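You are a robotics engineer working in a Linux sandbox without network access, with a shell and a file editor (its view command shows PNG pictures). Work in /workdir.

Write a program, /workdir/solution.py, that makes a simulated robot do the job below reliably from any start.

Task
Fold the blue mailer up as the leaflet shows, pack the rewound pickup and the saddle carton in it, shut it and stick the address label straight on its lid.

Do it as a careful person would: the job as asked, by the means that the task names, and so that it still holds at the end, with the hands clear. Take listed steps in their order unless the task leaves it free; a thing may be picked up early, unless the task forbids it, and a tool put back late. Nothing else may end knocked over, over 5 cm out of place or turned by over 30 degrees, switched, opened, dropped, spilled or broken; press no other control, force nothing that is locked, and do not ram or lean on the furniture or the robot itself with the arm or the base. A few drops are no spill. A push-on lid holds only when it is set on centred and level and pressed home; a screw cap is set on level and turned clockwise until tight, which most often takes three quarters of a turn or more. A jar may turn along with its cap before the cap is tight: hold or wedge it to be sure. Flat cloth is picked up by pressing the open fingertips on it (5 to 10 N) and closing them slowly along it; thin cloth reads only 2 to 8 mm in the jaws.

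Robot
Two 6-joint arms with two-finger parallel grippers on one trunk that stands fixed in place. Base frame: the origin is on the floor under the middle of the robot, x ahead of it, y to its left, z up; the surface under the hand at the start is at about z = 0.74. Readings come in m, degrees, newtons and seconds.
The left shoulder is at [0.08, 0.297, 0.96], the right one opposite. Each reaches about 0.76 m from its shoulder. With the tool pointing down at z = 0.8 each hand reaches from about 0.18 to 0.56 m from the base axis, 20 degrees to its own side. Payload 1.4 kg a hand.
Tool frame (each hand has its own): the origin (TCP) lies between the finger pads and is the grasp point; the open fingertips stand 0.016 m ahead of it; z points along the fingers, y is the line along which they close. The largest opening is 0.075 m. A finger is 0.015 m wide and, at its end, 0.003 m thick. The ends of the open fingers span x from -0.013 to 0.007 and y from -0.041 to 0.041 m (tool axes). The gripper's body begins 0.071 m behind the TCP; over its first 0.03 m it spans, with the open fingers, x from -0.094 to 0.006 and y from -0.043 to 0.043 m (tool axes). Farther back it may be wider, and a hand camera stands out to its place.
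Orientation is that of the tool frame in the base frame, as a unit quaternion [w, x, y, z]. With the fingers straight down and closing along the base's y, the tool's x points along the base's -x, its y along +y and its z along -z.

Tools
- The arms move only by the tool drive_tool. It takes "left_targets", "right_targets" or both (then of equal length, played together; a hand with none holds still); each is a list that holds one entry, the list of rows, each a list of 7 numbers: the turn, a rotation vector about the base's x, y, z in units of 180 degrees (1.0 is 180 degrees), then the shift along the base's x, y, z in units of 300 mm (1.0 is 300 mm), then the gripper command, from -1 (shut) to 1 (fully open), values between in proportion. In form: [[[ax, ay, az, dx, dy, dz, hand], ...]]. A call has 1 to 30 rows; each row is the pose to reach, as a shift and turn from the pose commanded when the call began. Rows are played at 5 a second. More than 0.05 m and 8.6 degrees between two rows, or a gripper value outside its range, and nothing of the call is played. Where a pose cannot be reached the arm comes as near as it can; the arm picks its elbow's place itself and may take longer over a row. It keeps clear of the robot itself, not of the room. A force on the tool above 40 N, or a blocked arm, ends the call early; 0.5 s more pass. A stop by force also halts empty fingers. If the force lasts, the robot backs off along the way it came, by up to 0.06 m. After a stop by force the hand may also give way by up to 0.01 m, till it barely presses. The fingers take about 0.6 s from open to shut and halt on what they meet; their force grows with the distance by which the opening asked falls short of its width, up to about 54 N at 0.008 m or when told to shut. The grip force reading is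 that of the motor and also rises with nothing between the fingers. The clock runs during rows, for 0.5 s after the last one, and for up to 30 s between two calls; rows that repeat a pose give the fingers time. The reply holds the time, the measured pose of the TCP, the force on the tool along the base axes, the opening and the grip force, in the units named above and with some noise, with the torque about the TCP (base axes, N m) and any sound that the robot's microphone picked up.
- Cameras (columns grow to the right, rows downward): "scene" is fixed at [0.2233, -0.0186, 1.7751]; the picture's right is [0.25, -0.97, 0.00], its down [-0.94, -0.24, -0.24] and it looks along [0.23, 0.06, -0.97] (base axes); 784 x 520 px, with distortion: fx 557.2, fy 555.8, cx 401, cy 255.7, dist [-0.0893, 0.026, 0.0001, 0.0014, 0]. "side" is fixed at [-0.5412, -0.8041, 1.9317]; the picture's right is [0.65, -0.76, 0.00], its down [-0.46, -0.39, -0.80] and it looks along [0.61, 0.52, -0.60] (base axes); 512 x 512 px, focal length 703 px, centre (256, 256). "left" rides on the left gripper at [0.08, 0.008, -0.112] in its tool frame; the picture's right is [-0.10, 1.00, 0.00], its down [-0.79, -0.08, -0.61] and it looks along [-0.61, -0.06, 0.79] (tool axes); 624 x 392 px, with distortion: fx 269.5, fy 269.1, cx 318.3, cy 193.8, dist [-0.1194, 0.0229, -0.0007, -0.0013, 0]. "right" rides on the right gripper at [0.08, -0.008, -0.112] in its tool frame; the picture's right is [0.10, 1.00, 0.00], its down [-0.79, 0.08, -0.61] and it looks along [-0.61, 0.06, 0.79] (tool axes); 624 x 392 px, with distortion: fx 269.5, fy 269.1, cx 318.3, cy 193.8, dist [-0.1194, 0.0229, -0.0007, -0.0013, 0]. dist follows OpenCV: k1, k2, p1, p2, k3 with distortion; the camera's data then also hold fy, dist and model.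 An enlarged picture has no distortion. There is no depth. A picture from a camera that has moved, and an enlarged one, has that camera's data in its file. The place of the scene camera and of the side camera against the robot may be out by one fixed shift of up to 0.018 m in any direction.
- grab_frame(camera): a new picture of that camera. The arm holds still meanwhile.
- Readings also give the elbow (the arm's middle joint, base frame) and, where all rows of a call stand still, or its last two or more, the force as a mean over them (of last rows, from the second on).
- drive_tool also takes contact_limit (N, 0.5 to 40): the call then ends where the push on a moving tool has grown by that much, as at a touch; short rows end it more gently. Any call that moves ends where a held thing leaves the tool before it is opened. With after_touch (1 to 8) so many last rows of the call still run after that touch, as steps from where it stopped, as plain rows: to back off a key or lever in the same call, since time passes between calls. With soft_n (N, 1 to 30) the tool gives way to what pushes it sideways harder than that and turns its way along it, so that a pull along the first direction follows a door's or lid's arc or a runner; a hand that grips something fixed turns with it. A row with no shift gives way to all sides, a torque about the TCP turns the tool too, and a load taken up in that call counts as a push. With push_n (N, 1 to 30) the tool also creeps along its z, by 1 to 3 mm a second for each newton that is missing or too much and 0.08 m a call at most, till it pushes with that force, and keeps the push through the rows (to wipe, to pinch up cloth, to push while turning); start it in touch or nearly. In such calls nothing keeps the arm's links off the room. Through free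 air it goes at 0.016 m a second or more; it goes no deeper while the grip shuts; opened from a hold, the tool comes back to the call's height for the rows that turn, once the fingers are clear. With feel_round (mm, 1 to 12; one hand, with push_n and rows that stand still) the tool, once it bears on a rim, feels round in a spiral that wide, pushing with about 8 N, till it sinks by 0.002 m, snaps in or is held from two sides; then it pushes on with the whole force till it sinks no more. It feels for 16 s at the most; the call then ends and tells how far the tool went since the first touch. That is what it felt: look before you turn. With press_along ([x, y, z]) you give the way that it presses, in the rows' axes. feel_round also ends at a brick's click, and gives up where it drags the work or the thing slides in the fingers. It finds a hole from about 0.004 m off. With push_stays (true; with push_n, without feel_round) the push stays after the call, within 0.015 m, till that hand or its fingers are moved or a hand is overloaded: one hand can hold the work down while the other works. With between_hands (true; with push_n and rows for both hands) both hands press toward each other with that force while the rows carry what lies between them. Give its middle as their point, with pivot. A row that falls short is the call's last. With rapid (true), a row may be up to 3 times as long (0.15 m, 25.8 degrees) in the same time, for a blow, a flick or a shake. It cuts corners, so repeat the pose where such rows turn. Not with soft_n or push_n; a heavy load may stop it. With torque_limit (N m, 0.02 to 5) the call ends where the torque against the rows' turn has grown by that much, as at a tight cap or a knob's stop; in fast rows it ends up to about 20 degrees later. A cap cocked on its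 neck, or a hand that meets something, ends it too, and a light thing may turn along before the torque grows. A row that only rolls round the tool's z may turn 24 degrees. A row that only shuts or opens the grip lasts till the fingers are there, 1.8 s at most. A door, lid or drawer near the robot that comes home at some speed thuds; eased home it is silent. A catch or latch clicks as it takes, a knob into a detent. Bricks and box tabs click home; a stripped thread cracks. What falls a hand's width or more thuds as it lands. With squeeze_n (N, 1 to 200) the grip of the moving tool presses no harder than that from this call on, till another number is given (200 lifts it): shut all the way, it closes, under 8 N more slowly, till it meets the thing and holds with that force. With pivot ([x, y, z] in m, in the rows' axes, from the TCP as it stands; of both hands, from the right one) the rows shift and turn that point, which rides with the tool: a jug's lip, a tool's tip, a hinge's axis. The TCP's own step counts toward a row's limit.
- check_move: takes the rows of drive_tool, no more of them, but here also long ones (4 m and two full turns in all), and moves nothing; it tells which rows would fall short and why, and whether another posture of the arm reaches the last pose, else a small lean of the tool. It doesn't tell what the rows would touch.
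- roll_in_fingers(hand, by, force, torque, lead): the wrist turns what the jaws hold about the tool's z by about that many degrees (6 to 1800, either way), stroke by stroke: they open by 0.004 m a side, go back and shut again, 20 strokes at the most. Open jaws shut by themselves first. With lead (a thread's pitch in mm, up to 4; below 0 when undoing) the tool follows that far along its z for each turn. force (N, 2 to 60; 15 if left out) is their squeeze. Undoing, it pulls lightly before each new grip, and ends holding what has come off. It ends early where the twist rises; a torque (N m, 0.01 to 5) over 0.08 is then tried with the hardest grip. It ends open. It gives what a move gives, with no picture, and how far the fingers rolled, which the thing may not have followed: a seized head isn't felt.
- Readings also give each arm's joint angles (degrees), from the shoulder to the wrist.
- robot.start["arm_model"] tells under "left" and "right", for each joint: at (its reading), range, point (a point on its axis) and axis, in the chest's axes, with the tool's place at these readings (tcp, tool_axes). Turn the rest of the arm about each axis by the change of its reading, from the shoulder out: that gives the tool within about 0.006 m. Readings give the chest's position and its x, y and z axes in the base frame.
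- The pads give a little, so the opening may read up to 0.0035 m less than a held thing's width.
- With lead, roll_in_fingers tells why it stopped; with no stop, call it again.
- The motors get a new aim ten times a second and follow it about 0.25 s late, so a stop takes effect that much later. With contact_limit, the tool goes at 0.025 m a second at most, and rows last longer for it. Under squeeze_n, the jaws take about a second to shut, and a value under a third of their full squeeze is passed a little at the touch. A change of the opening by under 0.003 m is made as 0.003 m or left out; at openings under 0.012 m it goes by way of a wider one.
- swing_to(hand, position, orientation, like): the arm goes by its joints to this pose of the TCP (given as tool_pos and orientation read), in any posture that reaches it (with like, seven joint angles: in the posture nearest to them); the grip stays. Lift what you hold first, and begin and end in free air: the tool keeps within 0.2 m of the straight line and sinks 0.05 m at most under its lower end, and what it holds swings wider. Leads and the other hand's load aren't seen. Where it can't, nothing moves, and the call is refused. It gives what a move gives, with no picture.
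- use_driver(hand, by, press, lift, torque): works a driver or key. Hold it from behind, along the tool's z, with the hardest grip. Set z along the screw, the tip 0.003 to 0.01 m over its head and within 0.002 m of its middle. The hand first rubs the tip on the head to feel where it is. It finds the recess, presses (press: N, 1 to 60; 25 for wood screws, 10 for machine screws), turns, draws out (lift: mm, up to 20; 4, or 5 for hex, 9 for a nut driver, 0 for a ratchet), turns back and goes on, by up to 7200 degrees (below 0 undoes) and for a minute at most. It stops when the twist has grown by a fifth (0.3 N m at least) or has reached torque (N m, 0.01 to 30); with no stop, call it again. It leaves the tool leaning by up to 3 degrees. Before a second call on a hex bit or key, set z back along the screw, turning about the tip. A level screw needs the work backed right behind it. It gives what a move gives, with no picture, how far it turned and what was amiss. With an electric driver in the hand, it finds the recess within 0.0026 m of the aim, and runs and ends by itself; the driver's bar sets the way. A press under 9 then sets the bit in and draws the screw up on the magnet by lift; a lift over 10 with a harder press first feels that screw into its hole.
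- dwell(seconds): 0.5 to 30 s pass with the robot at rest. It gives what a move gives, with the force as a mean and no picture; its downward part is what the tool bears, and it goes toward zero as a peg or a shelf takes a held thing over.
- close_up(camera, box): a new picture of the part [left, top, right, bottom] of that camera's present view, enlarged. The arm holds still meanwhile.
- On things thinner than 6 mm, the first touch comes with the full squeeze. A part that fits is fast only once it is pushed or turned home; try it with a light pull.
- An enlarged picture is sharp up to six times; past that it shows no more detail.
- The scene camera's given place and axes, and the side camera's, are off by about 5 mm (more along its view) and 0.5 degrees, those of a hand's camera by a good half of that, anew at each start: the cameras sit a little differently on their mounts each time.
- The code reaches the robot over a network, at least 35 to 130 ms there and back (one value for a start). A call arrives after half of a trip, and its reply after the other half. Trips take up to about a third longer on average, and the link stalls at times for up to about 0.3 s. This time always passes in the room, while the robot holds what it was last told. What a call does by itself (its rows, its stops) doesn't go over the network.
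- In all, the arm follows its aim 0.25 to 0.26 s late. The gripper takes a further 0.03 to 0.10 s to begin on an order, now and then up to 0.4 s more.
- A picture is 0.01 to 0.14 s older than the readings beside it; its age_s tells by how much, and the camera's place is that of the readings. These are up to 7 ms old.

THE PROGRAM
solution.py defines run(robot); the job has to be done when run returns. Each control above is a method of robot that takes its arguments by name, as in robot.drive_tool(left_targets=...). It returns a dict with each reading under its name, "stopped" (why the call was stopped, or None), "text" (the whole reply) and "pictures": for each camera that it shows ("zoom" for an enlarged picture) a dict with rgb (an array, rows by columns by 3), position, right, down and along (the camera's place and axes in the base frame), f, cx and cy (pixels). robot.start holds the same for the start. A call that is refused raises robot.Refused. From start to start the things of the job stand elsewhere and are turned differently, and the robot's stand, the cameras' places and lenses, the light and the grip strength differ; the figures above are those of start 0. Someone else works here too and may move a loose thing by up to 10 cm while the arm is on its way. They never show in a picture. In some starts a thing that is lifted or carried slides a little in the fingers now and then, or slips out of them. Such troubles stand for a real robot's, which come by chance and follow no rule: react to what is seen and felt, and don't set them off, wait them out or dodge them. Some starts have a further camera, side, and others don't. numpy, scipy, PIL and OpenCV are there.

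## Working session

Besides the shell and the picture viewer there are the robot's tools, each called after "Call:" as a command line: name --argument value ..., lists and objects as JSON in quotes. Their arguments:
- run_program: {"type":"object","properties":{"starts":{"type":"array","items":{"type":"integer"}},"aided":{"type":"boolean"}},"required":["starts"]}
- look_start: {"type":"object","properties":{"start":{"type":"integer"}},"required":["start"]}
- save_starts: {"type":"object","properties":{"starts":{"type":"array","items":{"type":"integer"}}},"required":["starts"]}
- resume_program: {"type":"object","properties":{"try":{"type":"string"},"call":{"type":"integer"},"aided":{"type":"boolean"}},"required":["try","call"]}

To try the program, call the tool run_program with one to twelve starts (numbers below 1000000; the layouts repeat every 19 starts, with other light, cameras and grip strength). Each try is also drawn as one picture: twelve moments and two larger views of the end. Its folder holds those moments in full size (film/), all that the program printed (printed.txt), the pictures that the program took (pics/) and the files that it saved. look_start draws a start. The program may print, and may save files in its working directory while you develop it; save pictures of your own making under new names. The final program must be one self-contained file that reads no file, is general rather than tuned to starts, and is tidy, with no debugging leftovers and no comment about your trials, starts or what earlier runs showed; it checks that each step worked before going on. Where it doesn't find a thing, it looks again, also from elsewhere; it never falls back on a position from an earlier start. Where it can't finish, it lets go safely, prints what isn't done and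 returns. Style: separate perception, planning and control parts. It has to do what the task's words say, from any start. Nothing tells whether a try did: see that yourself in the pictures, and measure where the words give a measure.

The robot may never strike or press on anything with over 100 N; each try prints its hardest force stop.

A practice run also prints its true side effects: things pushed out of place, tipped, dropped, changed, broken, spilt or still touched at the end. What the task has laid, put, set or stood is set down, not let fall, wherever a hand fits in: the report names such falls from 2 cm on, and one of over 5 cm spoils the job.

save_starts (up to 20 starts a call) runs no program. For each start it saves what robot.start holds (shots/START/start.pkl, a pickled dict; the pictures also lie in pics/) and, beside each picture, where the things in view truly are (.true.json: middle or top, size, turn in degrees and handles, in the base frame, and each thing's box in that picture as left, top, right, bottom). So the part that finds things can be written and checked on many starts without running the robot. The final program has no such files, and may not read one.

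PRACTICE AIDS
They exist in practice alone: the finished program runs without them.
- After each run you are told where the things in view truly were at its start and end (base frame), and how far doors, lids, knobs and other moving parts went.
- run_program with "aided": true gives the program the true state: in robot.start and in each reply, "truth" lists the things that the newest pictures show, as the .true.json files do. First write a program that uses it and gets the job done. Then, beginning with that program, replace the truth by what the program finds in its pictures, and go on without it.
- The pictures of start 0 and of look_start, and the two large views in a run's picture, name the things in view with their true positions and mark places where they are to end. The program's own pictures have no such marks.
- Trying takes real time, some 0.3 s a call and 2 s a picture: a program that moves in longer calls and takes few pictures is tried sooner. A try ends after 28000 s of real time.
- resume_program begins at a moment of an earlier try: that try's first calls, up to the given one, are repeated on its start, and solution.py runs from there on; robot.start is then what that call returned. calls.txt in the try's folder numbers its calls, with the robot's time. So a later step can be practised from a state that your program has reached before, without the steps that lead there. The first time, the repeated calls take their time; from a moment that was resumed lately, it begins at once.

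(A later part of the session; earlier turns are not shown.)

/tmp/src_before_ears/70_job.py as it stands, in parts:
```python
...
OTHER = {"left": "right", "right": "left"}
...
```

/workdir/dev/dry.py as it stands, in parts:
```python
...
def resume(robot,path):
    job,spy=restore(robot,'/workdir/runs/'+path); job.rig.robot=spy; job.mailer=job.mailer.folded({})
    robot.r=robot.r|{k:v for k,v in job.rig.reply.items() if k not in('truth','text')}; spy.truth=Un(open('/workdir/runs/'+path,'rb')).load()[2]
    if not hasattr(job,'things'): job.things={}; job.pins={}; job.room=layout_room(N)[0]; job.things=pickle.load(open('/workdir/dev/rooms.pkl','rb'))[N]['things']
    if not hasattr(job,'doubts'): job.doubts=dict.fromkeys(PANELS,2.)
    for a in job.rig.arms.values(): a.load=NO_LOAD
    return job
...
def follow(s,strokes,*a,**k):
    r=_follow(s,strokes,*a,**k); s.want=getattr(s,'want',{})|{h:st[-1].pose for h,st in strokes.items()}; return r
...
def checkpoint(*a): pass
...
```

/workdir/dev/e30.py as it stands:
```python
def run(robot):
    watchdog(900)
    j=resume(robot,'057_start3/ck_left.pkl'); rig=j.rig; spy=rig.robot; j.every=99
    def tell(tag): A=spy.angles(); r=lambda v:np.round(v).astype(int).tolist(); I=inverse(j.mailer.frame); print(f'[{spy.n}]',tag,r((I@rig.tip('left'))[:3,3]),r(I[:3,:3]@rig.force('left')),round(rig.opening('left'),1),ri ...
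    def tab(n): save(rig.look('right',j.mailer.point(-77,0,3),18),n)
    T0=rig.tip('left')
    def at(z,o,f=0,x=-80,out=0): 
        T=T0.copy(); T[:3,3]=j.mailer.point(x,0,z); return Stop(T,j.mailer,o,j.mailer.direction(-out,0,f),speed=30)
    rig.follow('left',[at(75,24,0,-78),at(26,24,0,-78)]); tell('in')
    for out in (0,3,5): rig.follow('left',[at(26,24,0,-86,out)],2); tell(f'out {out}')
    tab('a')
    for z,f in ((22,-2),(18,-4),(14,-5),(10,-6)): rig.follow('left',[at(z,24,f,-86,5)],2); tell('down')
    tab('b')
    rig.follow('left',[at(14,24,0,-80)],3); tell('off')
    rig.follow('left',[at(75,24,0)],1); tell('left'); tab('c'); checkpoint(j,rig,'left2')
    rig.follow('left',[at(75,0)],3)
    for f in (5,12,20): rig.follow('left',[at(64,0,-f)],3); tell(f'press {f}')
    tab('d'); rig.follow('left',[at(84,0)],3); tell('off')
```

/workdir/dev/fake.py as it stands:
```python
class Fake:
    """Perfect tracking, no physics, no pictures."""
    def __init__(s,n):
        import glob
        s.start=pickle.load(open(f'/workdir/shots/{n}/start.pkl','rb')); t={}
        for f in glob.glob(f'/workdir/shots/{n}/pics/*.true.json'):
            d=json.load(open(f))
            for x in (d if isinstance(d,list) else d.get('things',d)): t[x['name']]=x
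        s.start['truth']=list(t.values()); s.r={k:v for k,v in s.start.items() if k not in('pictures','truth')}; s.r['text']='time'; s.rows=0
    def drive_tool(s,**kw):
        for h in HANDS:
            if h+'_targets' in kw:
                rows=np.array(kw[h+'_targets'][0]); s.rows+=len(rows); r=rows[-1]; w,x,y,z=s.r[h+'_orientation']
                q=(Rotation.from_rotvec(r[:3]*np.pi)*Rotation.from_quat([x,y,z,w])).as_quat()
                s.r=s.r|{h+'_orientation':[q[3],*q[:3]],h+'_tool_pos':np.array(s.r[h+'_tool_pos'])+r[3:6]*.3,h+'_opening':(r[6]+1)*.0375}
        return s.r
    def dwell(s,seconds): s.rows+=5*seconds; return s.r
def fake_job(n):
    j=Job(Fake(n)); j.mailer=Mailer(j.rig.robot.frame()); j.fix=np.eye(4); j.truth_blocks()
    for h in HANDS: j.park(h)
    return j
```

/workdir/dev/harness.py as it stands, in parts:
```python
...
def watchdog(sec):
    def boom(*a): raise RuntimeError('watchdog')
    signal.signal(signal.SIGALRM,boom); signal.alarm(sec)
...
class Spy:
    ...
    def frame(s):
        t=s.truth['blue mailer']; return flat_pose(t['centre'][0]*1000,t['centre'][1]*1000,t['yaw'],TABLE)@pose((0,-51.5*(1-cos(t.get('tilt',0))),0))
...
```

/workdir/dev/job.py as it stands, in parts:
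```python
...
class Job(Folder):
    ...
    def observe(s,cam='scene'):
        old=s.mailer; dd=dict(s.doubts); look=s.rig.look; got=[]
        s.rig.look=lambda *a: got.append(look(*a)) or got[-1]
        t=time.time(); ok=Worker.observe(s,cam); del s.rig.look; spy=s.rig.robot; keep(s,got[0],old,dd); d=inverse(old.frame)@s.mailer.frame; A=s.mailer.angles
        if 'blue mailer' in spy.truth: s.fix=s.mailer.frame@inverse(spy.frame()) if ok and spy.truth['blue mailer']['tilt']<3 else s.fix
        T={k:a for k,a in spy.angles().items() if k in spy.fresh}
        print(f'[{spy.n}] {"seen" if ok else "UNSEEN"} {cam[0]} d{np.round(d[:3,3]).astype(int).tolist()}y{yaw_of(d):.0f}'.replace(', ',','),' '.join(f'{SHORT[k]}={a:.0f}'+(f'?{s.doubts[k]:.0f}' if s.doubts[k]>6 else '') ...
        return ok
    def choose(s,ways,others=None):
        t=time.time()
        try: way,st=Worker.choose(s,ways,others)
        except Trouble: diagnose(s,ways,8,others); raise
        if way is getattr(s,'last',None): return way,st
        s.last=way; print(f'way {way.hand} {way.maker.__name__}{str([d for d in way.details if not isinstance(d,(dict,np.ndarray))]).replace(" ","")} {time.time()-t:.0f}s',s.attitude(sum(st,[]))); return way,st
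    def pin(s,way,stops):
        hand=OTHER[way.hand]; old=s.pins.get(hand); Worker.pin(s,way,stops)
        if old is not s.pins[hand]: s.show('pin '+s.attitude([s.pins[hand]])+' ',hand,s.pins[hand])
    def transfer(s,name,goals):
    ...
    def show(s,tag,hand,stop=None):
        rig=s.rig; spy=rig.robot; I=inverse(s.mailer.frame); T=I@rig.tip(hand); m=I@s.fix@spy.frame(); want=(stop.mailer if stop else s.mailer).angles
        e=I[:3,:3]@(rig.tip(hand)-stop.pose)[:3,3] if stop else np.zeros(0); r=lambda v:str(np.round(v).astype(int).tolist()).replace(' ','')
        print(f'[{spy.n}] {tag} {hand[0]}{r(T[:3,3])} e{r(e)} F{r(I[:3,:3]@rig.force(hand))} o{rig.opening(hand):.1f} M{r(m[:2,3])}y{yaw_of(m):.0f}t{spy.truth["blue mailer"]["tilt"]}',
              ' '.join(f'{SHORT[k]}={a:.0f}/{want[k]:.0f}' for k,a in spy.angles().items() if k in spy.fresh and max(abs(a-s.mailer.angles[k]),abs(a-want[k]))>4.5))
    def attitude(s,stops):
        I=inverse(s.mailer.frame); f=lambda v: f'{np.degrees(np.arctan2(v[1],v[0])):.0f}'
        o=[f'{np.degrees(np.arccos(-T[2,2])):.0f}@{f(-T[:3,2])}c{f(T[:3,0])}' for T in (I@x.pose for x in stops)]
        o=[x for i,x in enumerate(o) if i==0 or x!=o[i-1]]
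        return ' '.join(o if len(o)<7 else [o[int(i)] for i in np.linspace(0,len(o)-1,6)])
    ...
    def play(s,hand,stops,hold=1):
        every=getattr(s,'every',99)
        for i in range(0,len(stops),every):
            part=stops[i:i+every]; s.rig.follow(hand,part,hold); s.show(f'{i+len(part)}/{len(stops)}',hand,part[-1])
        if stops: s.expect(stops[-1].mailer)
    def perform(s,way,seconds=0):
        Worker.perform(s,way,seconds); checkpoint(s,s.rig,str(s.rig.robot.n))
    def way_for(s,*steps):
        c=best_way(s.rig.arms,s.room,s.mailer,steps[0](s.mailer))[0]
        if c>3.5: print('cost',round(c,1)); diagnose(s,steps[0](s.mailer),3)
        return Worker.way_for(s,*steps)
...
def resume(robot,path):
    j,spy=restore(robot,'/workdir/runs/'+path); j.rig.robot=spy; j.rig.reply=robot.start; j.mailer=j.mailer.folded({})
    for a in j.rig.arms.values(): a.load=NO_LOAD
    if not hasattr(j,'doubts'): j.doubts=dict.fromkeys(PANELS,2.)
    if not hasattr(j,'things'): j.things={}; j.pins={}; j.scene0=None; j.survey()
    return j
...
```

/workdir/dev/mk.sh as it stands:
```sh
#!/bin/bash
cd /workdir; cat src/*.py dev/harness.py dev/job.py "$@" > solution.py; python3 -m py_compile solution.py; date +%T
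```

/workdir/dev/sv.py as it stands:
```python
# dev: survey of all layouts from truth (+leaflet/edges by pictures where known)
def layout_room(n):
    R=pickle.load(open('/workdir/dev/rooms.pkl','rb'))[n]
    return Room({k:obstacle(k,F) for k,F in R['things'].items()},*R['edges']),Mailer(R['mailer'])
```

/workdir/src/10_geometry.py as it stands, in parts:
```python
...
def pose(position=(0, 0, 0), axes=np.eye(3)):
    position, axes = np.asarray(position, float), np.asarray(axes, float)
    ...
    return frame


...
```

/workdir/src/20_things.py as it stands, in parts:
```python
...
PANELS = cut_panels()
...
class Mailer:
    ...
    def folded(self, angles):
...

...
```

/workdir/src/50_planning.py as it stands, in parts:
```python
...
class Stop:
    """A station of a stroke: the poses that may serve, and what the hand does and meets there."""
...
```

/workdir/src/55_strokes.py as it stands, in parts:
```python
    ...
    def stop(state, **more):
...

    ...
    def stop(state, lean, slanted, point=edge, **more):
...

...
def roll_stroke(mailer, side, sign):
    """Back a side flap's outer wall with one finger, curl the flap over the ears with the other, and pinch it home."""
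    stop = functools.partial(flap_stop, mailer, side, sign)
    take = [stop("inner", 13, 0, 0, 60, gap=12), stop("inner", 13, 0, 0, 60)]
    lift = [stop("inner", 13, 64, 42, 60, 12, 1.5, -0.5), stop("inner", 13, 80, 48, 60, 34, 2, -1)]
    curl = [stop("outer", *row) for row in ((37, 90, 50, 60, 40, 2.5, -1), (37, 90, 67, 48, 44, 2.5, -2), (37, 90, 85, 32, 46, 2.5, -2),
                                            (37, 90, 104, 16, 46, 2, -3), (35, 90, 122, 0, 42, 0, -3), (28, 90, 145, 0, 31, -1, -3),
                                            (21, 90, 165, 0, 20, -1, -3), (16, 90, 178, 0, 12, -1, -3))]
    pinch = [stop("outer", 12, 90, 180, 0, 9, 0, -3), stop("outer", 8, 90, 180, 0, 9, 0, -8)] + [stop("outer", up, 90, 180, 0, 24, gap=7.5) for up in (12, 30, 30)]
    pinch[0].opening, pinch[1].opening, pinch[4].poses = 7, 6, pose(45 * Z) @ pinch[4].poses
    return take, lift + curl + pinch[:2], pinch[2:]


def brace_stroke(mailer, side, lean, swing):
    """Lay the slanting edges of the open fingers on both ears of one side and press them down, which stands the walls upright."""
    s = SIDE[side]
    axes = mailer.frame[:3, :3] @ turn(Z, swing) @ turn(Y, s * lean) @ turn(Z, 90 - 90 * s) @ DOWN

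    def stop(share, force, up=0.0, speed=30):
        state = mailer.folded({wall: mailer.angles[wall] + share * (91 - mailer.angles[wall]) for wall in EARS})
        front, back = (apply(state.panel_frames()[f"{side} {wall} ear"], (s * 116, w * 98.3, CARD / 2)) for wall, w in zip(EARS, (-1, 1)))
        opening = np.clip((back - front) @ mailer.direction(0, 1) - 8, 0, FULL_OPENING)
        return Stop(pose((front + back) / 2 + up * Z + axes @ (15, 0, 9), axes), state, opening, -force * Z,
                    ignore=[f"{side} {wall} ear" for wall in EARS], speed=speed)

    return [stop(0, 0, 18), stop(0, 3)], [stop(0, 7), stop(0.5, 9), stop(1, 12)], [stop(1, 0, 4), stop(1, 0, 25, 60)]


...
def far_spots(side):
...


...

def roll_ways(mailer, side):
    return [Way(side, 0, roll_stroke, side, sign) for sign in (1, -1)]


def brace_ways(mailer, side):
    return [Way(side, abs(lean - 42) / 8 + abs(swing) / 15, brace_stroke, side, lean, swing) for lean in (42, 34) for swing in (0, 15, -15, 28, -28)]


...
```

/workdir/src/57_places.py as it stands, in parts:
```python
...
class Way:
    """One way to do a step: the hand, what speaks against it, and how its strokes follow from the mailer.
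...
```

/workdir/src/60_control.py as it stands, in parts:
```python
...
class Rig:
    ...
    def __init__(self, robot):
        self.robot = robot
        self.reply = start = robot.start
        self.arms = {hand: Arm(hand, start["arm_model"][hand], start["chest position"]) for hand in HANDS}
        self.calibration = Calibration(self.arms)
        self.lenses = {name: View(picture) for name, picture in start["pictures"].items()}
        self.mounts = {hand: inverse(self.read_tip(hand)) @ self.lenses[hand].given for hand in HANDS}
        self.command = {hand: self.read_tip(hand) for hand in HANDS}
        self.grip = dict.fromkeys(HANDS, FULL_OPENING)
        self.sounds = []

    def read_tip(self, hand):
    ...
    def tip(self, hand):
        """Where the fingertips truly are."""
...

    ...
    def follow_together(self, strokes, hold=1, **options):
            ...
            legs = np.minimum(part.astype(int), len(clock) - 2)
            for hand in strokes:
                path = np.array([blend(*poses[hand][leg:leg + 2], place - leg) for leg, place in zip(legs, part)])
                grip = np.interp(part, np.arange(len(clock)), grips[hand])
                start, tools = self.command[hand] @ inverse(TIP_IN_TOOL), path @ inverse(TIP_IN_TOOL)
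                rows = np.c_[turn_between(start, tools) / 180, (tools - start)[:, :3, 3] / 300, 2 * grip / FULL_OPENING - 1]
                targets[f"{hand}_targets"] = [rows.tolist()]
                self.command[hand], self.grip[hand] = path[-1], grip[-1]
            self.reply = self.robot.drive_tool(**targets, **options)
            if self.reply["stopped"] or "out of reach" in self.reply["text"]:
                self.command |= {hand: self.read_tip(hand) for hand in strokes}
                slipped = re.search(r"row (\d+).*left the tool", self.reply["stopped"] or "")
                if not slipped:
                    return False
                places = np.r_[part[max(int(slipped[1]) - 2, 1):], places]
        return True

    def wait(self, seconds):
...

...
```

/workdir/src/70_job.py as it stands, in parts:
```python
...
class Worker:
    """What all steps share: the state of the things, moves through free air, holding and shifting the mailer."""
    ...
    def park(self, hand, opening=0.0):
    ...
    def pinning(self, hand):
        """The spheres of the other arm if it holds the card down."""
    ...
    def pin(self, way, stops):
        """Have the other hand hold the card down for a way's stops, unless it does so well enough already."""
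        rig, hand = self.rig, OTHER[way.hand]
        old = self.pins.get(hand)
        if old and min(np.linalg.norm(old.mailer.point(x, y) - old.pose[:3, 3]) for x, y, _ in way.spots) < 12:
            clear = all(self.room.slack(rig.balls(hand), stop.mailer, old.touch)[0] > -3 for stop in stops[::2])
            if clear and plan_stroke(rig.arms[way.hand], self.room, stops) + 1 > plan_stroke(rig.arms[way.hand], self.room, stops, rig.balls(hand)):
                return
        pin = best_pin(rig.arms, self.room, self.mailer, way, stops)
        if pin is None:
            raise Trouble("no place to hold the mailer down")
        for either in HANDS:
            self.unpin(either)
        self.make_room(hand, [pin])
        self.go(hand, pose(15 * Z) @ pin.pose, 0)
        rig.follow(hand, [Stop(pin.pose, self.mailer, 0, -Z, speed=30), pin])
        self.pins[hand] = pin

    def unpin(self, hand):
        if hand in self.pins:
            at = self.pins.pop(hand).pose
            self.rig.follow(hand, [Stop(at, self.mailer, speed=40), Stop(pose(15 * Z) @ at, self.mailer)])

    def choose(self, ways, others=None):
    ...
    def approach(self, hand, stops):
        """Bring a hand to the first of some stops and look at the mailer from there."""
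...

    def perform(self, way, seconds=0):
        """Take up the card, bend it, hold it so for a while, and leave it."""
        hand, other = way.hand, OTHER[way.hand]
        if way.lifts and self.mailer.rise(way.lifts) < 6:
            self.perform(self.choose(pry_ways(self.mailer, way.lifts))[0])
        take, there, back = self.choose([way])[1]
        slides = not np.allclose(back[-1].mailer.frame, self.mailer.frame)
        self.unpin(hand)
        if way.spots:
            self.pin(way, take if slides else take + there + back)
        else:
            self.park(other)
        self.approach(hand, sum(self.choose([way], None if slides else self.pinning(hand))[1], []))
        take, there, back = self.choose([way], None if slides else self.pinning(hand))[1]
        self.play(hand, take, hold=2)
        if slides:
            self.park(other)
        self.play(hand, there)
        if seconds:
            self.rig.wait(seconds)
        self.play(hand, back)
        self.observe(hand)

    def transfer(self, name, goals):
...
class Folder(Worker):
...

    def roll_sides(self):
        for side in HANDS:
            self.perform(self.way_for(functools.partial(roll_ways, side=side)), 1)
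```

Call:
resume_program --try "057_start3" --call 192 --aided true

```text
start 3: the program ran to its end; ended at 546 s after 19 calls; force stops 0; side effects: ret box right back ear is still touched; ret box right front ear is still touched; picture: runs/058_start3/film.png
truly, at the start (base frame, m): blue mailer middle [0.355, -0.138, 0.741], turned -66.0 degrees; rewound pickup middle [0.29, 0.15, 0.748], turned 126.0 degrees; blue mailer inside top [0.358, -0.136, 0.743], turned -66.0 degrees; saddle carton middle [0.476, 0.147, 0.748], turned 41.0 degrees; address label middle [0.341, -0.446, 0.815], turned -94.0 degrees; blue mailer right front ear middle [0.325, -0.263, 0.741], turned to -0.0 degrees (shut 90.0, open 0.0); blue mailer front wall middle [0.282, -0.171, 0.741], turned to 0.0 degrees (shut 90.0, open 0.0); blue mailer right outer wall middle [0.401, -0.24, 0.741], turned to -0.0 degrees (shut 90.0, open 0.0); blue mailer right wall top middle [0.414, -0.27, 0.741], turned to -0.0 degrees (shut 90.0, open 0.0); blue mailer right inner wall middle [0.427, -0.298, 0.741], turned to -0.0 degrees (shut 90.0, open 0.0); label feeder middle [0.383, -0.45, 0.777], turned -94.0 degrees; blue mailer right back ear middle [0.469, -0.198, 0.741], turned to 0.0 degrees (shut 90.0, open 0.0); blue mailer left front ear middle [0.241, -0.077, 0.741], turned to -0.0 degrees (shut 90.0, open 0.0); blue mailer back wall middle [0.428, -0.104, 0.741], turned to -0.0 degrees (shut 90.0, open 0.0); blue mailer left outer wall middle [0.309, -0.035, 0.741], turned to -0.0 degrees (shut 90.0, open 0.0); blue mailer left wall top middle [0.295, -0.006, 0.741], turned to -0.0 degrees (shut 90.0, open 0.0)
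truly, at the end (base frame, m): blue mailer middle [0.364, -0.066, 0.741], turned -90.0 degrees; rewound pickup middle [0.571, 0.193, 0.748], turned 179.0 degrees; blue mailer inside top [0.368, -0.066, 0.743], turned -90.0 degrees; saddle carton middle [0.557, 0.12, 0.748], turned 0.0 degrees; address label middle [0.341, -0.446, 0.815], turned -94.0 degrees; blue mailer left wall top middle [0.364, 0.014, 0.801], turned to 70.1 degrees (shut 90.0, open 0.0); blue mailer right back ear middle [0.395, -0.146, 0.771], turned to 88.7 degrees (shut 90.0, open 0.0); blue mailer right front ear middle [0.333, -0.145, 0.771], turned to 91.3 degrees (shut 90.0, open 0.0); blue mailer left inner wall middle [0.364, 0.009, 0.774], turned to 105.6 degrees (shut 90.0, open 0.0); blue mailer left outer wall middle [0.364, 0.018, 0.771], turned to 89.6 degrees (shut 90.0, open 0.0); blue mailer left front ear middle [0.333, 0.014, 0.771], turned to 89.4 degrees (shut 90.0, open 0.0); blue mailer right outer wall middle [0.364, -0.179, 0.742], turned to 0.8 degrees (shut 90.0, open 0.0); blue mailer left back ear middle [0.395, 0.014, 0.771], turned to 89.4 degrees (shut 90.0, open 0.0); blue mailer left lid wing middle [0.425, 0.027, 0.849], turned to 0.0 degrees (shut 90.0, open 0.0); blue mailer right lid wing middle [0.425, -0.159, 0.849], turned to 0.0 degrees (shut 90.0, open 0.0); blue mailer right wall top middle [0.364, -0.211, 0.742], turned to 0.4 degrees (shut 90.0, open 0.0)
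truly, parts that move: blue mailer right front ear turns from 90 (shut) to 0 (open) degrees: -0 at the start, -0 to 91.4 on the way, 91.3 at the end; blue mailer front wall turns from 90 (shut) to 0 (open) degrees: 0 at the start, 0 to 85.7 on the way, 85.7 at the end; blue mailer right outer wall turns from 90 (shut) to 0 (open) degrees: -0 at the start, -0 to 1.1 on the way, 0.8 at the end; blue mailer right wall top turns from 90 (shut) to 0 (open) degrees: -0 at the start, -0 to 0.5 on the way, 0.4 at the end; blue mailer right inner wall turns from 90 (shut) to 0 (open) degrees: -0 at the start, -0 to -0 on the way, -0 at the end; blue mailer right back ear turns from 90 (shut) to 0 (open) degrees: 0 at the start, 0 to 89 on the way, 88.7 at the end; blue mailer left front ear turns from 90 (shut) to 0 (open) degrees: -0 at the start, -0 to 89.7 on the way, 89.4 at the end; blue mailer back wall turns from 90 (shut) to 0 (open) degrees: -0 at the start, -0 to 85 on the way, 85 at the end
[193] in [-78, 1, 29] [0, 0, 0] 22.3 0.0 [89.6, 70.1, 106.5] [1, 0]
[194] out 0 [-84, -2, 25] [2, 1, -1] 22.3 0.3 [89.6, 70.6, 105.9] [1, 0]
[195] out 3 [-86, -1, 25] [5, 0, -1] 22.7 1.1 [89.6, 70.6, 105.9] [1, 0]
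[196] out 5 [-87, -1, 25] [4, 0, 0] 22.7 2.1 [89.6, 70.6, 105.9] [1, 0]
[198] down [-87, -1, 23] [4, 1, 3] 22.7 2.0 [89.6, 70.6, 106.0] [1, 0]
[199] down [-88, -2, 17] [3, -1, 5] 22.7 2.3 [89.6, 70.6, 106.0] [1, 0]
[200] down [-88, -1, 12] [4, 0, 3] 22.7 2.2 [89.6, 70.6, 106.0] [1, 0]
[201] down [-87, -3, 6] [4, 0, 5] 22.7 2.0 [89.7, 69.9, 106.9] [1, 0]
[203] off [-79, -1, 13] [0, 1, 0] 22.3 0.0 [89.7, 70.2, 107.0] [1, 0]
[204] left [-80, -1, 71] [0, -1, -2] 22.3 0.0 [89.7, 70.1, 106.8] [1, 0]
CK left2 205
[207] press 5 [-85, -6, 64] [0, 0, 7] 0.0 42.6 [89.6, 70.1, 106.5] [1, 0]
[208] press 12 [-85, -6, 63] [0, 0, 14] 0.0 42.5 [89.6, 70.0, 106.3] [1, 0]
[209] press 20 [-87, -8, 61] [-1, 1, 22] 0.0 42.2 [89.6, 70.0, 106.0] [1, 0]
[211] off [-82, -2, 79] [-1, -1, -1] 0.0 42.6 [89.6, 70.1, 105.6] [1, 0]
```

```bash
cd /workdir && python3 - <<'EOF'
s=open('dev/e30.py').read()
s=s[:s.index("    rig.follow('left',[at(75,24,0,-78)")].replace('057_start3/ck_left.pkl','058_start3/ck_left2.pkl')
s+='''    rig.follow('left',[at(75,24,0,-78),at(16,24,0,-78)]); tell('in')
    for o in (14,11,8): rig.follow('left',[at(16,o,-2)],4); tell(f'close {o}')
    tab('a')
    for z,f in ((12,-6),(10,-12),(8,-18)): rig.follow('left',[at(z,8,f)],2); tell('down')
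    tab('b')
    rig.follow('left',[at(14,8,0),at(14,22,0,-80)],3); tell('off')
    rig.follow('left',[at(75,24,0)],1); tell('left'); tab('c'); checkpoint(j,rig,'left3')
    rig.follow('left',[at(75,0)],3)
    for f in (12,20): rig.follow('left',[at(64,0,-f)],3); tell(f'press {f}')
    tab('d'); rig.follow('left',[at(84,0)],3); tell('off')
'''
open('dev/e31.py','w').write(s)
EOF
dev/mk.sh dev/e31.py; python3 dev/dry.py 3 | tail -1
```

```text
00:12:38
sim s 26.4
```

Call:
resume_program --try "058_start3" --call 205 --aided true

```text
start 3: the program ran to its end; ended at 566 s after 17 calls; force stops 0; side effects: ret box right back ear is still touched; ret box right front ear is still touched; picture: runs/059_start3/film.png
truly, at the start (base frame, m): blue mailer middle [0.355, -0.138, 0.741], turned -66.0 degrees; rewound pickup middle [0.29, 0.15, 0.748], turned 126.0 degrees; blue mailer inside top [0.358, -0.136, 0.743], turned -66.0 degrees; saddle carton middle [0.476, 0.147, 0.748], turned 41.0 degrees; address label middle [0.341, -0.446, 0.815], turned -94.0 degrees; blue mailer right front ear middle [0.325, -0.263, 0.741], turned to -0.0 degrees (shut 90.0, open 0.0); blue mailer front wall middle [0.282, -0.171, 0.741], turned to 0.0 degrees (shut 90.0, open 0.0); blue mailer right outer wall middle [0.401, -0.24, 0.741], turned to -0.0 degrees (shut 90.0, open 0.0); blue mailer right wall top middle [0.414, -0.27, 0.741], turned to -0.0 degrees (shut 90.0, open 0.0); blue mailer right inner wall middle [0.427, -0.298, 0.741], turned to -0.0 degrees (shut 90.0, open 0.0); label feeder middle [0.383, -0.45, 0.777], turned -94.0 degrees; blue mailer right back ear middle [0.469, -0.198, 0.741], turned to 0.0 degrees (shut 90.0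, open 0.0); blue mailer left front ear middle [0.241, -0.077, 0.741], turned to -0.0 degrees (shut 90.0, open 0.0); blue mailer back wall middle [0.428, -0.104, 0.741], turned to -0.0 degrees (shut 90.0, open 0.0); blue mailer left outer wall middle [0.309, -0.035, 0.741], turned to -0.0 degrees (shut 90.0, open 0.0); blue mailer left wall top middle [0.295, -0.006, 0.741], turned to -0.0 degrees (shut 90.0, open 0.0)
truly, at the end (base frame, m): blue mailer middle [0.364, -0.066, 0.741], turned -90.0 degrees; rewound pickup middle [0.571, 0.193, 0.748], turned 179.0 degrees; blue mailer inside top [0.368, -0.066, 0.743], turned -90.0 degrees; saddle carton middle [0.557, 0.12, 0.748], turned 0.0 degrees; address label middle [0.341, -0.446, 0.815], turned -94.0 degrees; blue mailer left wall top middle [0.364, 0.014, 0.801], turned to 70.3 degrees (shut 90.0, open 0.0); blue mailer right back ear middle [0.395, -0.146, 0.771], turned to 88.9 degrees (shut 90.0, open 0.0); blue mailer right front ear middle [0.333, -0.145, 0.771], turned to 91.4 degrees (shut 90.0, open 0.0); blue mailer left inner wall middle [0.364, 0.009, 0.774], turned to 105.1 degrees (shut 90.0, open 0.0); blue mailer left outer wall middle [0.364, 0.018, 0.771], turned to 89.5 degrees (shut 90.0, open 0.0); blue mailer left front ear middle [0.333, 0.014, 0.771], turned to 89.4 degrees (shut 90.0, open 0.0); blue mailer right outer wall middle [0.364, -0.179, 0.742], turned to 0.8 degrees (shut 90.0, open 0.0); blue mailer left lid wing middle [0.425, 0.027, 0.849], turned to 0.0 degrees (shut 90.0, open 0.0); blue mailer left back ear middle [0.396, 0.014, 0.771], turned to 89.4 degrees (shut 90.0, open 0.0); blue mailer right lid wing middle [0.424, -0.159, 0.849], turned to 0.0 degrees (shut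 90.0, open 0.0); blue mailer right wall top middle [0.363, -0.211, 0.742], turned to 0.4 degrees (shut 90.0, open 0.0)
truly, parts that move: blue mailer right front ear turns from 90 (shut) to 0 (open) degrees: -0 at the start, -0 to 91.4 on the way, 91.4 at the end; blue mailer front wall turns from 90 (shut) to 0 (open) degrees: 0 at the start, 0 to 85.8 on the way, 85.8 at the end; blue mailer right outer wall turns from 90 (shut) to 0 (open) degrees: -0 at the start, -0 to 0.9 on the way, 0.8 at the end; blue mailer right wall top turns from 90 (shut) to 0 (open) degrees: -0 at the start, -0 to 0.4 on the way, 0.4 at the end; blue mailer right inner wall turns from 90 (shut) to 0 (open) degrees: -0 at the start, -0 to -0 on the way, -0 at the end; blue mailer right back ear turns from 90 (shut) to 0 (open) degrees: 0 at the start, 0 to 89 on the way, 88.9 at the end; blue mailer left front ear turns from 90 (shut) to 0 (open) degrees: -0 at the start, -0 to 89.6 on the way, 89.4 at the end; blue mailer back wall turns from 90 (shut) to 0 (open) degrees: -0 at the start, -0 to -0 on the way, -0 at the end
[206] in [-76, 1, 18] [0, 1, 0] 22.3 0.0 [89.6, 70.1, 106.5] [1, 0]
[207] close 14 [-78, -2, 14] [1, 1, -1] 14.0 0.4 [89.6, 70.6, 105.9] [1, 0]
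[208] close 11 [-79, -2, 14] [1, -1, 1] 8.6 41.2 [90.0, 69.7, 110.4] [1, 0]
[209] close 8 [-79, -2, 14] [0, 0, 1] 8.6 41.4 [90.0, 69.7, 110.4] [1, 0]
[211] down [-81, -2, 12] [0, 0, 8] 8.6 42.3 [90.0, 69.7, 110.4] [1, 0]
[212] down [-81, -3, 12] [-2, -2, 14] 8.6 41.7 [90.1, 69.7, 110.4] [1, 0]
[213] down [-82, -3, 10] [0, -2, 22] 8.6 41.8 [90.0, 69.8, 110.3] [1, 0]
[215] off [-81, -1, 13] [0, -1, -1] 21.6 0.0 [89.8, 69.8, 108.3] [1, 0]
[216] left [-81, -1, 71] [0, 0, 0] 24.5 0.0 [89.7, 69.8, 108.0] [1, 0]
CK left3 217
[219] press 12 [-84, -6, 64] [0, -1, 16] 0.0 39.8 [89.6, 70.1, 105.9] [1, 0]
[220] press 20 [-86, -8, 63] [-1, -1, 22] 0.0 39.7 [89.6, 70.3, 105.5] [1, 0]
[222] off [-80, -2, 81] [1, 1, 1] 0.0 40.1 [89.5, 70.3, 105.2] [1, 0]
```

```bash
cd /workdir && python3 - <<'EOF'
s=open('dev/e30.py').read()
s=s[:s.index("    rig.follow('left',[at(75,24,0,-78)")].replace('057_start3/ck_left.pkl','059_start3/ck_left3.pkl')
s+='''    rig.follow('left',[at(75,24,0,-78),at(22,24,0,-78)]); tell('in')
    for out in (4,7,10): rig.follow('left',[at(22,24,0,-86,out)],2); tell(f'out {out}')
    tab('a')
    for z,f in ((18,-5),(15,-8),(12,-10),(9,-10)): rig.follow('left',[at(z,24,f,-86,10)],2); tell('down')
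    tab('b')
    rig.follow('left',[at(12,24,0,-86,3),at(14,24,0,-80)],3); tell('off')
    rig.follow('left',[at(75,24,0)],1); tell('left'); tab('c'); checkpoint(j,rig,'left4')
'''
open('dev/e31.py','w').write(s)
EOF
dev/mk.sh dev/e31.py; python3 dev/dry.py 3 | tail -1
```

```text
00:14:44
sim s 17.6
```

Call:
resume_program --try "059_start3" --call 217 --aided true

```text
start 3: the program ran to its end; ended at 576 s after 13 calls; force stops 0; side effects: ret box right side is still touched; ret box left side is still touched; ret box left inner is still touched; picture: runs/060_start3/film.png
truly, at the start (base frame, m): blue mailer middle [0.355, -0.138, 0.741], turned -66.0 degrees; rewound pickup middle [0.29, 0.15, 0.748], turned 126.0 degrees; blue mailer inside top [0.358, -0.136, 0.743], turned -66.0 degrees; saddle carton middle [0.476, 0.147, 0.748], turned 41.0 degrees; address label middle [0.341, -0.446, 0.815], turned -94.0 degrees; blue mailer right front ear middle [0.325, -0.263, 0.741], turned to -0.0 degrees (shut 90.0, open 0.0); blue mailer front wall middle [0.282, -0.171, 0.741], turned to 0.0 degrees (shut 90.0, open 0.0); blue mailer right outer wall middle [0.401, -0.24, 0.741], turned to -0.0 degrees (shut 90.0, open 0.0); blue mailer right wall top middle [0.414, -0.27, 0.741], turned to -0.0 degrees (shut 90.0, open 0.0); blue mailer right inner wall middle [0.427, -0.298, 0.741], turned to -0.0 degrees (shut 90.0, open 0.0); label feeder middle [0.383, -0.45, 0.777], turned -94.0 degrees; blue mailer right back ear middle [0.469, -0.198, 0.741], turned to 0.0 degrees (shut 90.0, open 0.0); blue mailer left front ear middle [0.241, -0.077, 0.741], turned to -0.0 degrees (shut 90.0, open 0.0); blue mailer back wall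 middle [0.428, -0.104, 0.741], turned to -0.0 degrees (shut 90.0, open 0.0); blue mailer left outer wall middle [0.309, -0.035, 0.741], turned to -0.0 degrees (shut 90.0, open 0.0); blue mailer left wall top middle [0.295, -0.006, 0.741], turned to -0.0 degrees (shut 90.0, open 0.0)
truly, at the end (base frame, m): blue mailer middle [0.371, -0.053, 0.775], turned -93.0 degrees; rewound pickup middle [0.571, 0.193, 0.748], turned 179.0 degrees; blue mailer inside top [0.375, -0.053, 0.777], turned -93.0 degrees; saddle carton middle [0.557, 0.12, 0.748], turned 0.0 degrees; address label middle [0.341, -0.446, 0.815], turned -94.0 degrees; blue mailer left outer wall middle [0.376, 0.022, 0.823], turned to 88.6 degrees (shut 90.0, open 0.0); blue mailer left front ear middle [0.343, 0.02, 0.823], turned to 89.2 degrees (shut 90.0, open 0.0); blue mailer left inner wall middle [0.375, 0.007, 0.824], turned to 92.5 degrees (shut 90.0, open 0.0); blue mailer right outer wall middle [0.366, -0.162, 0.751], turned to 4.3 degrees (shut 90.0, open 0.0); blue mailer right front ear middle [0.334, -0.141, 0.784], turned to 76.2 degrees (shut 90.0, open 0.0); blue mailer left wall top middle [0.375, 0.012, 0.852], turned to 70.5 degrees (shut 90.0, open 0.0); blue mailer right wall top middle [0.364, -0.194, 0.746], turned to 3.1 degrees (shut 90.0, open 0.0); blue mailer right back ear middle [0.401, -0.147, 0.783], turned to 68.3 degrees (shut 90.0, open 0.0); blue mailer right inner wall middle [0.362, -0.225, 0.743], turned to 2.6 degrees (shut 90.0, open 0.0); blue mailer front wall middle [0.316, -0.056, 0.803], turned to 83.0 degrees (shut 90.0, open 0.0); blue mailer back wall middle [0.426, -0.062, 0.803], turned to 83.0 degrees (shut 90.0, open 0.0)
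truly, parts that move: blue mailer right front ear turns from 90 (shut) to 0 (open) degrees: -0 at the start, -0 to 91.3 on the way, 76.2 at the end; blue mailer front wall turns from 90 (shut) to 0 (open) degrees: 0 at the start, 0 to 85.8 on the way, 83 at the end; blue mailer right outer wall turns from 90 (shut) to 0 (open) degrees: -0 at the start, -0 to 4.3 on the way, 4.3 at the end; blue mailer right wall top turns from 90 (shut) to 0 (open) degrees: -0 at the start, -0 to 3.1 on the way, 3.1 at the end; blue mailer right inner wall turns from 90 (shut) to 0 (open) degrees: -0 at the start, -0 to 2.6 on the way, 2.6 at the end; blue mailer right back ear turns from 90 (shut) to 0 (open) degrees: 0 at the start, 0 to 88.8 on the way, 68.3 at the end; blue mailer left front ear turns from 90 (shut) to 0 (open) degrees: -0 at the start, -0 to 89.6 on the way, 89.2 at the end; blue mailer back wall turns from 90 (shut) to 0 (open) degrees: -0 at the start, -0 to 83 on the way, 83 at the end
[218] in [-77, 2, 26] [0, 1, 0] 24.5 0.0 [89.6, 69.8, 106.5] [1, 0]
[219] out 4 [-87, 0, 21] [5, -1, 0] 24.8 2.0 [89.5, 70.9, 104.6] [1, 0]
[220] out 7 [-89, 0, 20] [8, -1, 0] 25.2 2.3 [89.6, 70.7, 105.0] [1, 0]
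[221] out 10 [-146, -14, 11] [2, 0, 2] 24.5 0.6 [89.7, 69.7, 106.5] [-60, -4]
[223] down [-148, -14, 10] [2, 1, 6] 24.5 0.1 [89.7, 69.7, 106.5] [-61, -4]
[224] down [-148, -15, 9] [2, 0, 14] 24.5 0.0 [89.7, 69.7, 106.5] [-61, -4]
[225] down [-149, -15, 9] [1, -1, 16] 24.5 0.1 [89.7, 69.7, 106.5] [-61, -4]
[226] down [-148, -15, 9] [3, 0, 18] 24.5 0.1 [89.7, 69.6, 106.5] [-61, -4]
[228] off [-83, -1, 14] [-1, -1, 1] 23.8 0.7 [88.8, 72.1, 93.6] [-10, 8]
[229] left [-82, 1, 70] [1, 0, -3] 23.8 0.8 [88.6, 70.5, 92.5] [-12, 5]
CK left4 230
```

```bash
cd /workdir && python3 - <<'EOF'
s=open('dev/e30.py').read()
s=s[:s.index("    rig.follow('left',[at(75,24,0,-78)")].replace('057_start3/ck_left.pkl','059_start3/ck_left3.pkl')
s+='''    rig.follow('left',[at(75,24,0,-78)])
    for sq in (9,14):
        rig.follow('left',[at(28,24,0,-78)]); tell('in')
        rig.follow('left',[at(28,14),at(28,0)],8,squeeze_n=sq); tell(f'close {sq}'); tab(f'a{sq}')
        for z,f in ((24,-8),(22,-14),(20,-19),(18,-24),(16,-28)):
            rig.follow('left',[at(z,0,f)],2); tell('down')
            if rig.tip('left')[2,3]-j.mailer.frame[2,3]<14: break
        tab(f'b{sq}')
        rig.follow('left',[at(14,0,0)],2); rig.follow('left',[at(14,22,0,-80)],3); tell('off'); tab(f'c{sq}')
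    rig.follow('left',[at(75,24,0)],1,squeeze_n=200); tell('left'); checkpoint(j,rig,'left4')
'''
open('dev/e31.py','w').write(s)
EOF
dev/mk.sh dev/e31.py; python3 dev/dry.py 3 | tail -1
```

```text
00:16:33
sim s 35.6
```

Call:
resume_program --try "059_start3" --call 217 --aided true

```text
start 3: the program ran to its end; ended at 595 s after 23 calls; force stops 0; side effects: ret box right front ear is still touched; ret box right back ear is still touched; picture: runs/061_start3/film.png
truly, at the start (base frame, m): blue mailer middle [0.355, -0.138, 0.741], turned -66.0 degrees; rewound pickup middle [0.29, 0.15, 0.748], turned 126.0 degrees; blue mailer inside top [0.358, -0.136, 0.743], turned -66.0 degrees; saddle carton middle [0.476, 0.147, 0.748], turned 41.0 degrees; address label middle [0.341, -0.446, 0.815], turned -94.0 degrees; blue mailer right front ear middle [0.325, -0.263, 0.741], turned to -0.0 degrees (shut 90.0, open 0.0); blue mailer front wall middle [0.282, -0.171, 0.741], turned to 0.0 degrees (shut 90.0, open 0.0); blue mailer right outer wall middle [0.401, -0.24, 0.741], turned to -0.0 degrees (shut 90.0, open 0.0); blue mailer right wall top middle [0.414, -0.27, 0.741], turned to -0.0 degrees (shut 90.0, open 0.0); blue mailer right inner wall middle [0.427, -0.298, 0.741], turned to -0.0 degrees (shut 90.0, open 0.0); label feeder middle [0.383, -0.45, 0.777], turned -94.0 degrees; blue mailer right back ear middle [0.469, -0.198, 0.741], turned to 0.0 degrees (shut 90.0, open 0.0); blue mailer left front ear middle [0.241, -0.077, 0.741], turned to -0.0 degrees (shut 90.0, open 0.0); blue mailer back wall middle [0.428, -0.104, 0.741], turned to -0.0 degrees (shut 90.0, open 0.0); blue mailer left outer wall middle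 [0.309, -0.035, 0.741], turned to -0.0 degrees (shut 90.0, open 0.0); blue mailer left wall top middle [0.295, -0.006, 0.741], turned to -0.0 degrees (shut 90.0, open 0.0)
truly, at the end (base frame, m): blue mailer middle [0.363, -0.066, 0.741], turned -90.0 degrees; rewound pickup middle [0.571, 0.193, 0.748], turned 179.0 degrees; blue mailer inside top [0.367, -0.066, 0.743], turned -90.0 degrees; saddle carton middle [0.557, 0.12, 0.748], turned 0.0 degrees; address label middle [0.341, -0.446, 0.815], turned -94.0 degrees; blue mailer left wall top middle [0.364, 0.014, 0.8], turned to 84.2 degrees (shut 90.0, open 0.0); blue mailer right back ear middle [0.394, -0.146, 0.77], turned to 89.4 degrees (shut 90.0, open 0.0); blue mailer right front ear middle [0.333, -0.145, 0.77], turned to 92.2 degrees (shut 90.0, open 0.0); blue mailer left inner wall middle [0.364, 0.01, 0.772], turned to 95.1 degrees (shut 90.0, open 0.0); blue mailer left outer wall middle [0.364, 0.017, 0.771], turned to 89.5 degrees (shut 90.0, open 0.0); blue mailer left front ear middle [0.333, 0.014, 0.77], turned to 89.4 degrees (shut 90.0, open 0.0); blue mailer left back ear middle [0.394, 0.014, 0.77], turned to 89.4 degrees (shut 90.0, open 0.0); blue mailer right outer wall middle [0.363, -0.179, 0.742], turned to 0.6 degrees (shut 90.0, open 0.0); blue mailer left lid wing middle [0.422, 0.027, 0.85], turned to 0.0 degrees (shut 90.0, open 0.0); blue mailer right lid wing middle [0.421, -0.159, 0.85], turned to 0.0 degrees (shut 90.0, open 0.0); blue mailer right wall top middle [0.363, -0.211, 0.742], turned to 0.4 degrees (shut 90.0, open 0.0)
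truly, parts that move: blue mailer right front ear turns from 90 (shut) to 0 (open) degrees: -0 at the start, -0 to 92.3 on the way, 92.2 at the end; blue mailer front wall turns from 90 (shut) to 0 (open) degrees: 0 at the start, 0 to 87.1 on the way, 87.1 at the end; blue mailer right outer wall turns from 90 (shut) to 0 (open) degrees: -0 at the start, -0 to 0.8 on the way, 0.6 at the end; blue mailer right wall top turns from 90 (shut) to 0 (open) degrees: -0 at the start, -0 to 0.4 on the way, 0.4 at the end; blue mailer right inner wall turns from 90 (shut) to 0 (open) degrees: -0 at the start, -0 to -0 on the way, -0 at the end; blue mailer right back ear turns from 90 (shut) to 0 (open) degrees: 0 at the start, 0 to 89.6 on the way, 89.4 at the end; blue mailer left front ear turns from 90 (shut) to 0 (open) degrees: -0 at the start, -0 to 89.9 on the way, 89.4 at the end; blue mailer back wall turns from 90 (shut) to 0 (open) degrees: -0 at the start, -0 to -0 on the way, -0 at the end
[219] in [-77, 2, 31] [0, 0, 1] 24.5 0.1 [89.6, 69.8, 106.1] [1, 0]
[220] close 9 [-79, 2, 31] [0, 0, 2] 9.0 10.8 [90.4, 69.0, 110.9] [1, 0]
[222] down [-79, 1, 29] [0, -1, 10] 9.4 11.0 [90.3, 73.5, 106.7] [1, 0]
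  !![223] None ['heard: click']
[223] down [-80, 0, 24] [-1, 0, 13] 9.4 11.5 [90.3, 80.2, 100.2] [1, 0]
[224] down [-82, -1, 13] [1, 1, 15] 9.4 11.0 [90.0, 81.4, 99.0] [1, 0]
[227] off [-79, 2, 15] [1, 0, -1] 22.0 0.0 [89.5, 80.8, 98.4] [1, 0]
[229] in [-80, -1, 24] [0, 0, -1] 25.2 0.0 [89.5, 80.8, 98.4] [1, 0]
[230] close 14 [-79, 0, 26] [1, 0, 0] 9.0 16.6 [90.3, 81.1, 99.2] [1, 0]
[232] down [-80, -1, 24] [0, -1, 8] 9.0 16.6 [90.2, 81.2, 99.2] [1, 0]
[233] down [-81, -2, 23] [0, 0, 15] 9.0 16.4 [90.3, 81.2, 99.2] [1, 0]
[234] down [-82, -3, 21] [0, -1, 20] 9.4 16.3 [90.3, 81.6, 98.8] [1, 0]
[235] down [-83, -6, 5] [0, 1, 18] 9.4 14.7 [90.2, 84.7, 95.8] [1, -1]
[238] off [-80, -2, 10] [-1, 1, -1] 21.6 0.1 [89.5, 84.2, 95.1] [1, -1]
[240] left [-80, -1, 70] [0, 0, -1] 24.5 0.0 [89.5, 84.2, 95.1] [1, -1]
CK left4 240
```

```bash
cd /workdir
python3 - <<'EOF'
p='src/55_strokes.py'; s=open(p).read()
old=s[s.index('    curl = [stop("outer", *row)'):s.index('def brace_stroke(')]
new='''    curl = [stop("outer", *row) for row in ((37, 90, 50, 60, 40, 2.5, -1), (37, 90, 67, 48, 44, 2.5, -2), (37, 90, 85, 32, 46, 2.5, -2),
                                            (37, 90, 104, 16, 46, 2, -3), (35, 90, 122, 0, 42, 0, -3), (28, 90, 145, 0, 31, -1, -3),
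                                            (27, 90, 165, 0, 20, 0, 2), (27, 90, 180, 0, 10, 0, 2))]
    leave = [stop("outer", 12, 90, 180, 0, 22, gap=6.5) for _ in range(2)]
    leave[1].poses = pose(62 * Z) @ leave[1].poses
    return take, lift + curl, leave


'''
s=s.replace(old,new)
old=s[s.index('def roll_ways('):s.index('def brace_ways(')]
new='''def roll_ways(mailer, side, braced=False):
    return [Way(side, 0, roll_stroke, side, sign, spots=() if braced else far_spots(side)) for sign in (1, -1)]


'''
s=s.replace(old,new)
open(p,'w').write(s)

p='src/60_control.py'; s=open(p).read()
s=s.replace('''            self.reply = self.robot.drive_tool(**targets, **options)
''','''            self.reply = self.robot.drive_tool(**targets, **options)
            self.clicks += "click" in self.reply["text"]
''').replace("        self.sounds = []\n","        self.clicks = 0\n")
open(p,'w').write(s)

p='src/70_job.py'; s=open(p).read()
s=s.replace('''        old = self.pins.get(hand)
        if old and''','''        old = self.pins.get(hand, [None])[0]
        if old and''')
s=s.replace('''        self.pins[hand] = pin

    def unpin(self, hand):
        if hand in self.pins:
            at = self.pins.pop(hand).pose
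            self.rig.follow(hand, [Stop(at, self.mailer, speed=40), Stop(pose(15 * Z) @ at, self.mailer)])
''','''        self.pins[hand] = [pin, Stop(pin.pose, self.mailer, speed=40), Stop(pose(15 * Z) @ pin.pose, self.mailer)]

    def hold(self, way):
        """Have a hand do a way's strokes but for leaving the card, so that it holds the mailer for the other."""
        self.park(OTHER[way.hand])
        self.approach(way.hand, sum(self.choose([way])[1], []))
        take, there, back = self.choose([way])[1]
        self.play(way.hand, take + there, hold=3)
        self.pins[way.hand] = (take + there)[-1:] + back

    def unpin(self, hand):
        if hand in self.pins:
            self.rig.follow(hand, self.pins.pop(hand)[1:])
''')
s=s.replace('''    def perform(self, way, seconds=0):
        """Take up the card, bend it, hold it so for a while, and leave it."""''','''    def perform(self, way, seconds=0, held=False, finish=None):
        """Take up the card, bend it, hold it so for a while or finish it off, and leave it; the other hand may hold it already."""''')
s=s.replace('''            self.pin(way, take if slides else take + there + back)
        else:
            self.park(other)''','''            self.pin(way, take if slides else take + there + back)
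        elif not held:
            self.park(other)''')
s=s.replace('''            self.rig.wait(seconds)
        self.play(hand, back)''','''            self.rig.wait(seconds)
        if finish:
            finish(hand, there[-1])
        self.play(hand, back)''')
old=s[s.index('    def roll_sides(self):'):]
new='''    def roll_side(self, side, braced):
        self.perform(self.way_for(functools.partial(stand_ways, side=side)), 4)
        if braced:
            self.hold(self.way_for(functools.partial(brace_ways, side=OTHER[side])))
        self.perform(self.choose(roll_ways(self.mailer, side, braced), self.pinning(side) if braced else None)[0], held=braced, finish=self.latch)

    def latch(self, hand, pinch):
        """Pinch a rolled wall so that its tab lies over the slot; then lightly, and slide down it to drag the tab in."""
        def at(down, opening, force=0.0):
            return Stop(pose(-down * Z) @ pinch.pose, self.mailer, opening, -force * Z, speed=30)

        rig, clicks = self.rig, self.rig.clicks
        for squeeze in (11, 9, 14):
            rig.follow(hand, [at(0, 0)], 5)
            rig.follow(hand, [at(0, 15)], 3)
            rig.follow(hand, [at(0, 0)], 8, squeeze_n=squeeze)
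            for force in (10, 15, 20, 25):
                rig.follow(hand, [at(force / 2.5, 0, force)], 2)
                if pinch.pose[2, 3] - rig.tip(hand)[2, 3] > 10:
                    break
            rig.follow(hand, [at(14, 0), at(14, 15), at(0, 15)], squeeze_n=200)
            if rig.clicks > clicks:
                return
'''
s=s.replace(old,new)
open(p,'w').write(s)

p='dev/job.py'; s=open(p).read()
s=s.replace("hand=OTHER[way.hand]; old=s.pins.get(hand); Worker.pin(s,way,stops)\n        if old is not s.pins[hand]: s.show('pin '+s.attitude([s.pins[hand]])+' ',hand,s.pins[hand])","hand=OTHER[way.hand]; old=s.pins.get(hand); Worker.pin(s,way,stops)\n        if old is not s.pins[hand]: s.show('pin '+s.attitude(s.pins[hand][:1])+' ',hand,s.pins[hand][0])")
s=s.replace("    def perform(s,way,seconds=0):\n        Worker.perform(s,way,seconds);","    def perform(s,way,*a,**k):\n        Worker.perform(s,way,*a,**k);")
s=s.replace("    if not hasattr(j,'doubts'): j.doubts=dict.fromkeys(PANELS,2.)\n","    upgrade(j)\n")
s+='''def upgrade(j):
    if not hasattr(j,'doubts'): j.doubts=dict.fromkeys(PANELS,2.)
    j.rig.__dict__.setdefault('clicks',0); j.every=99
    for h,p in getattr(j,'pins',{}).items():
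        if not isinstance(p,list): j.pins[h]=[p,Stop(p.pose,j.mailer,p.opening,speed=40),Stop(pose(15*Z)@p.pose,j.mailer,p.opening)]
'''
open(p,'w').write(s)
p='dev/dry.py'; s=open(p).read()
s=s.replace("    if not hasattr(job,'doubts'): job.doubts=dict.fromkeys(PANELS,2.)\n","    upgrade(job)\n")
open(p,'w').write(s)
EOF
cat > dev/e32.py <<'EOF'
def run(robot):
    watchdog(900)
    j=resume(robot,'050_start3/ck_154.pkl'); rig=j.rig; spy=rig.robot
    j.mailer=j.mailer.folded({'left outer':0,'left top':26,'left inner':0})
    j.roll_side('left',True); j.roll_side('right',False); j.park('right'); j.park('left'); j.observe('scene'); checkpoint(j,rig,'box')
EOF
dev/mk.sh dev/e32.py; python3 dev/dry.py 3
```

```text
00:19:56
way left stand_stroke['left',-1] 0s 57@-168c-82 59@-168c-81 61@-168c-81
way right brace_stroke['right',42,0] 0s 42@-0c-180
l ['left', -1] 14 12=front:-5b74
l ['left', 1] 14 0=j3:-3 1=j3:-1 2=j3:3 3=j3:4 4=platform:-22b200 5=platform:-30b200 6=j5:-1Traceback (most recent call last):
  File "/workdir/dev/dry.py", line 20, in <module>
    f=Fake(N); run(f); print('sim s',f.rows/5)
               ~~~^^^
  File "<string>", line 2090, in run
  File "<string>", line 1907, in roll_side
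  File "<string>", line 2000, in choose
  File "<string>", line 1783, in choose
Trouble: no way to reach the card
```

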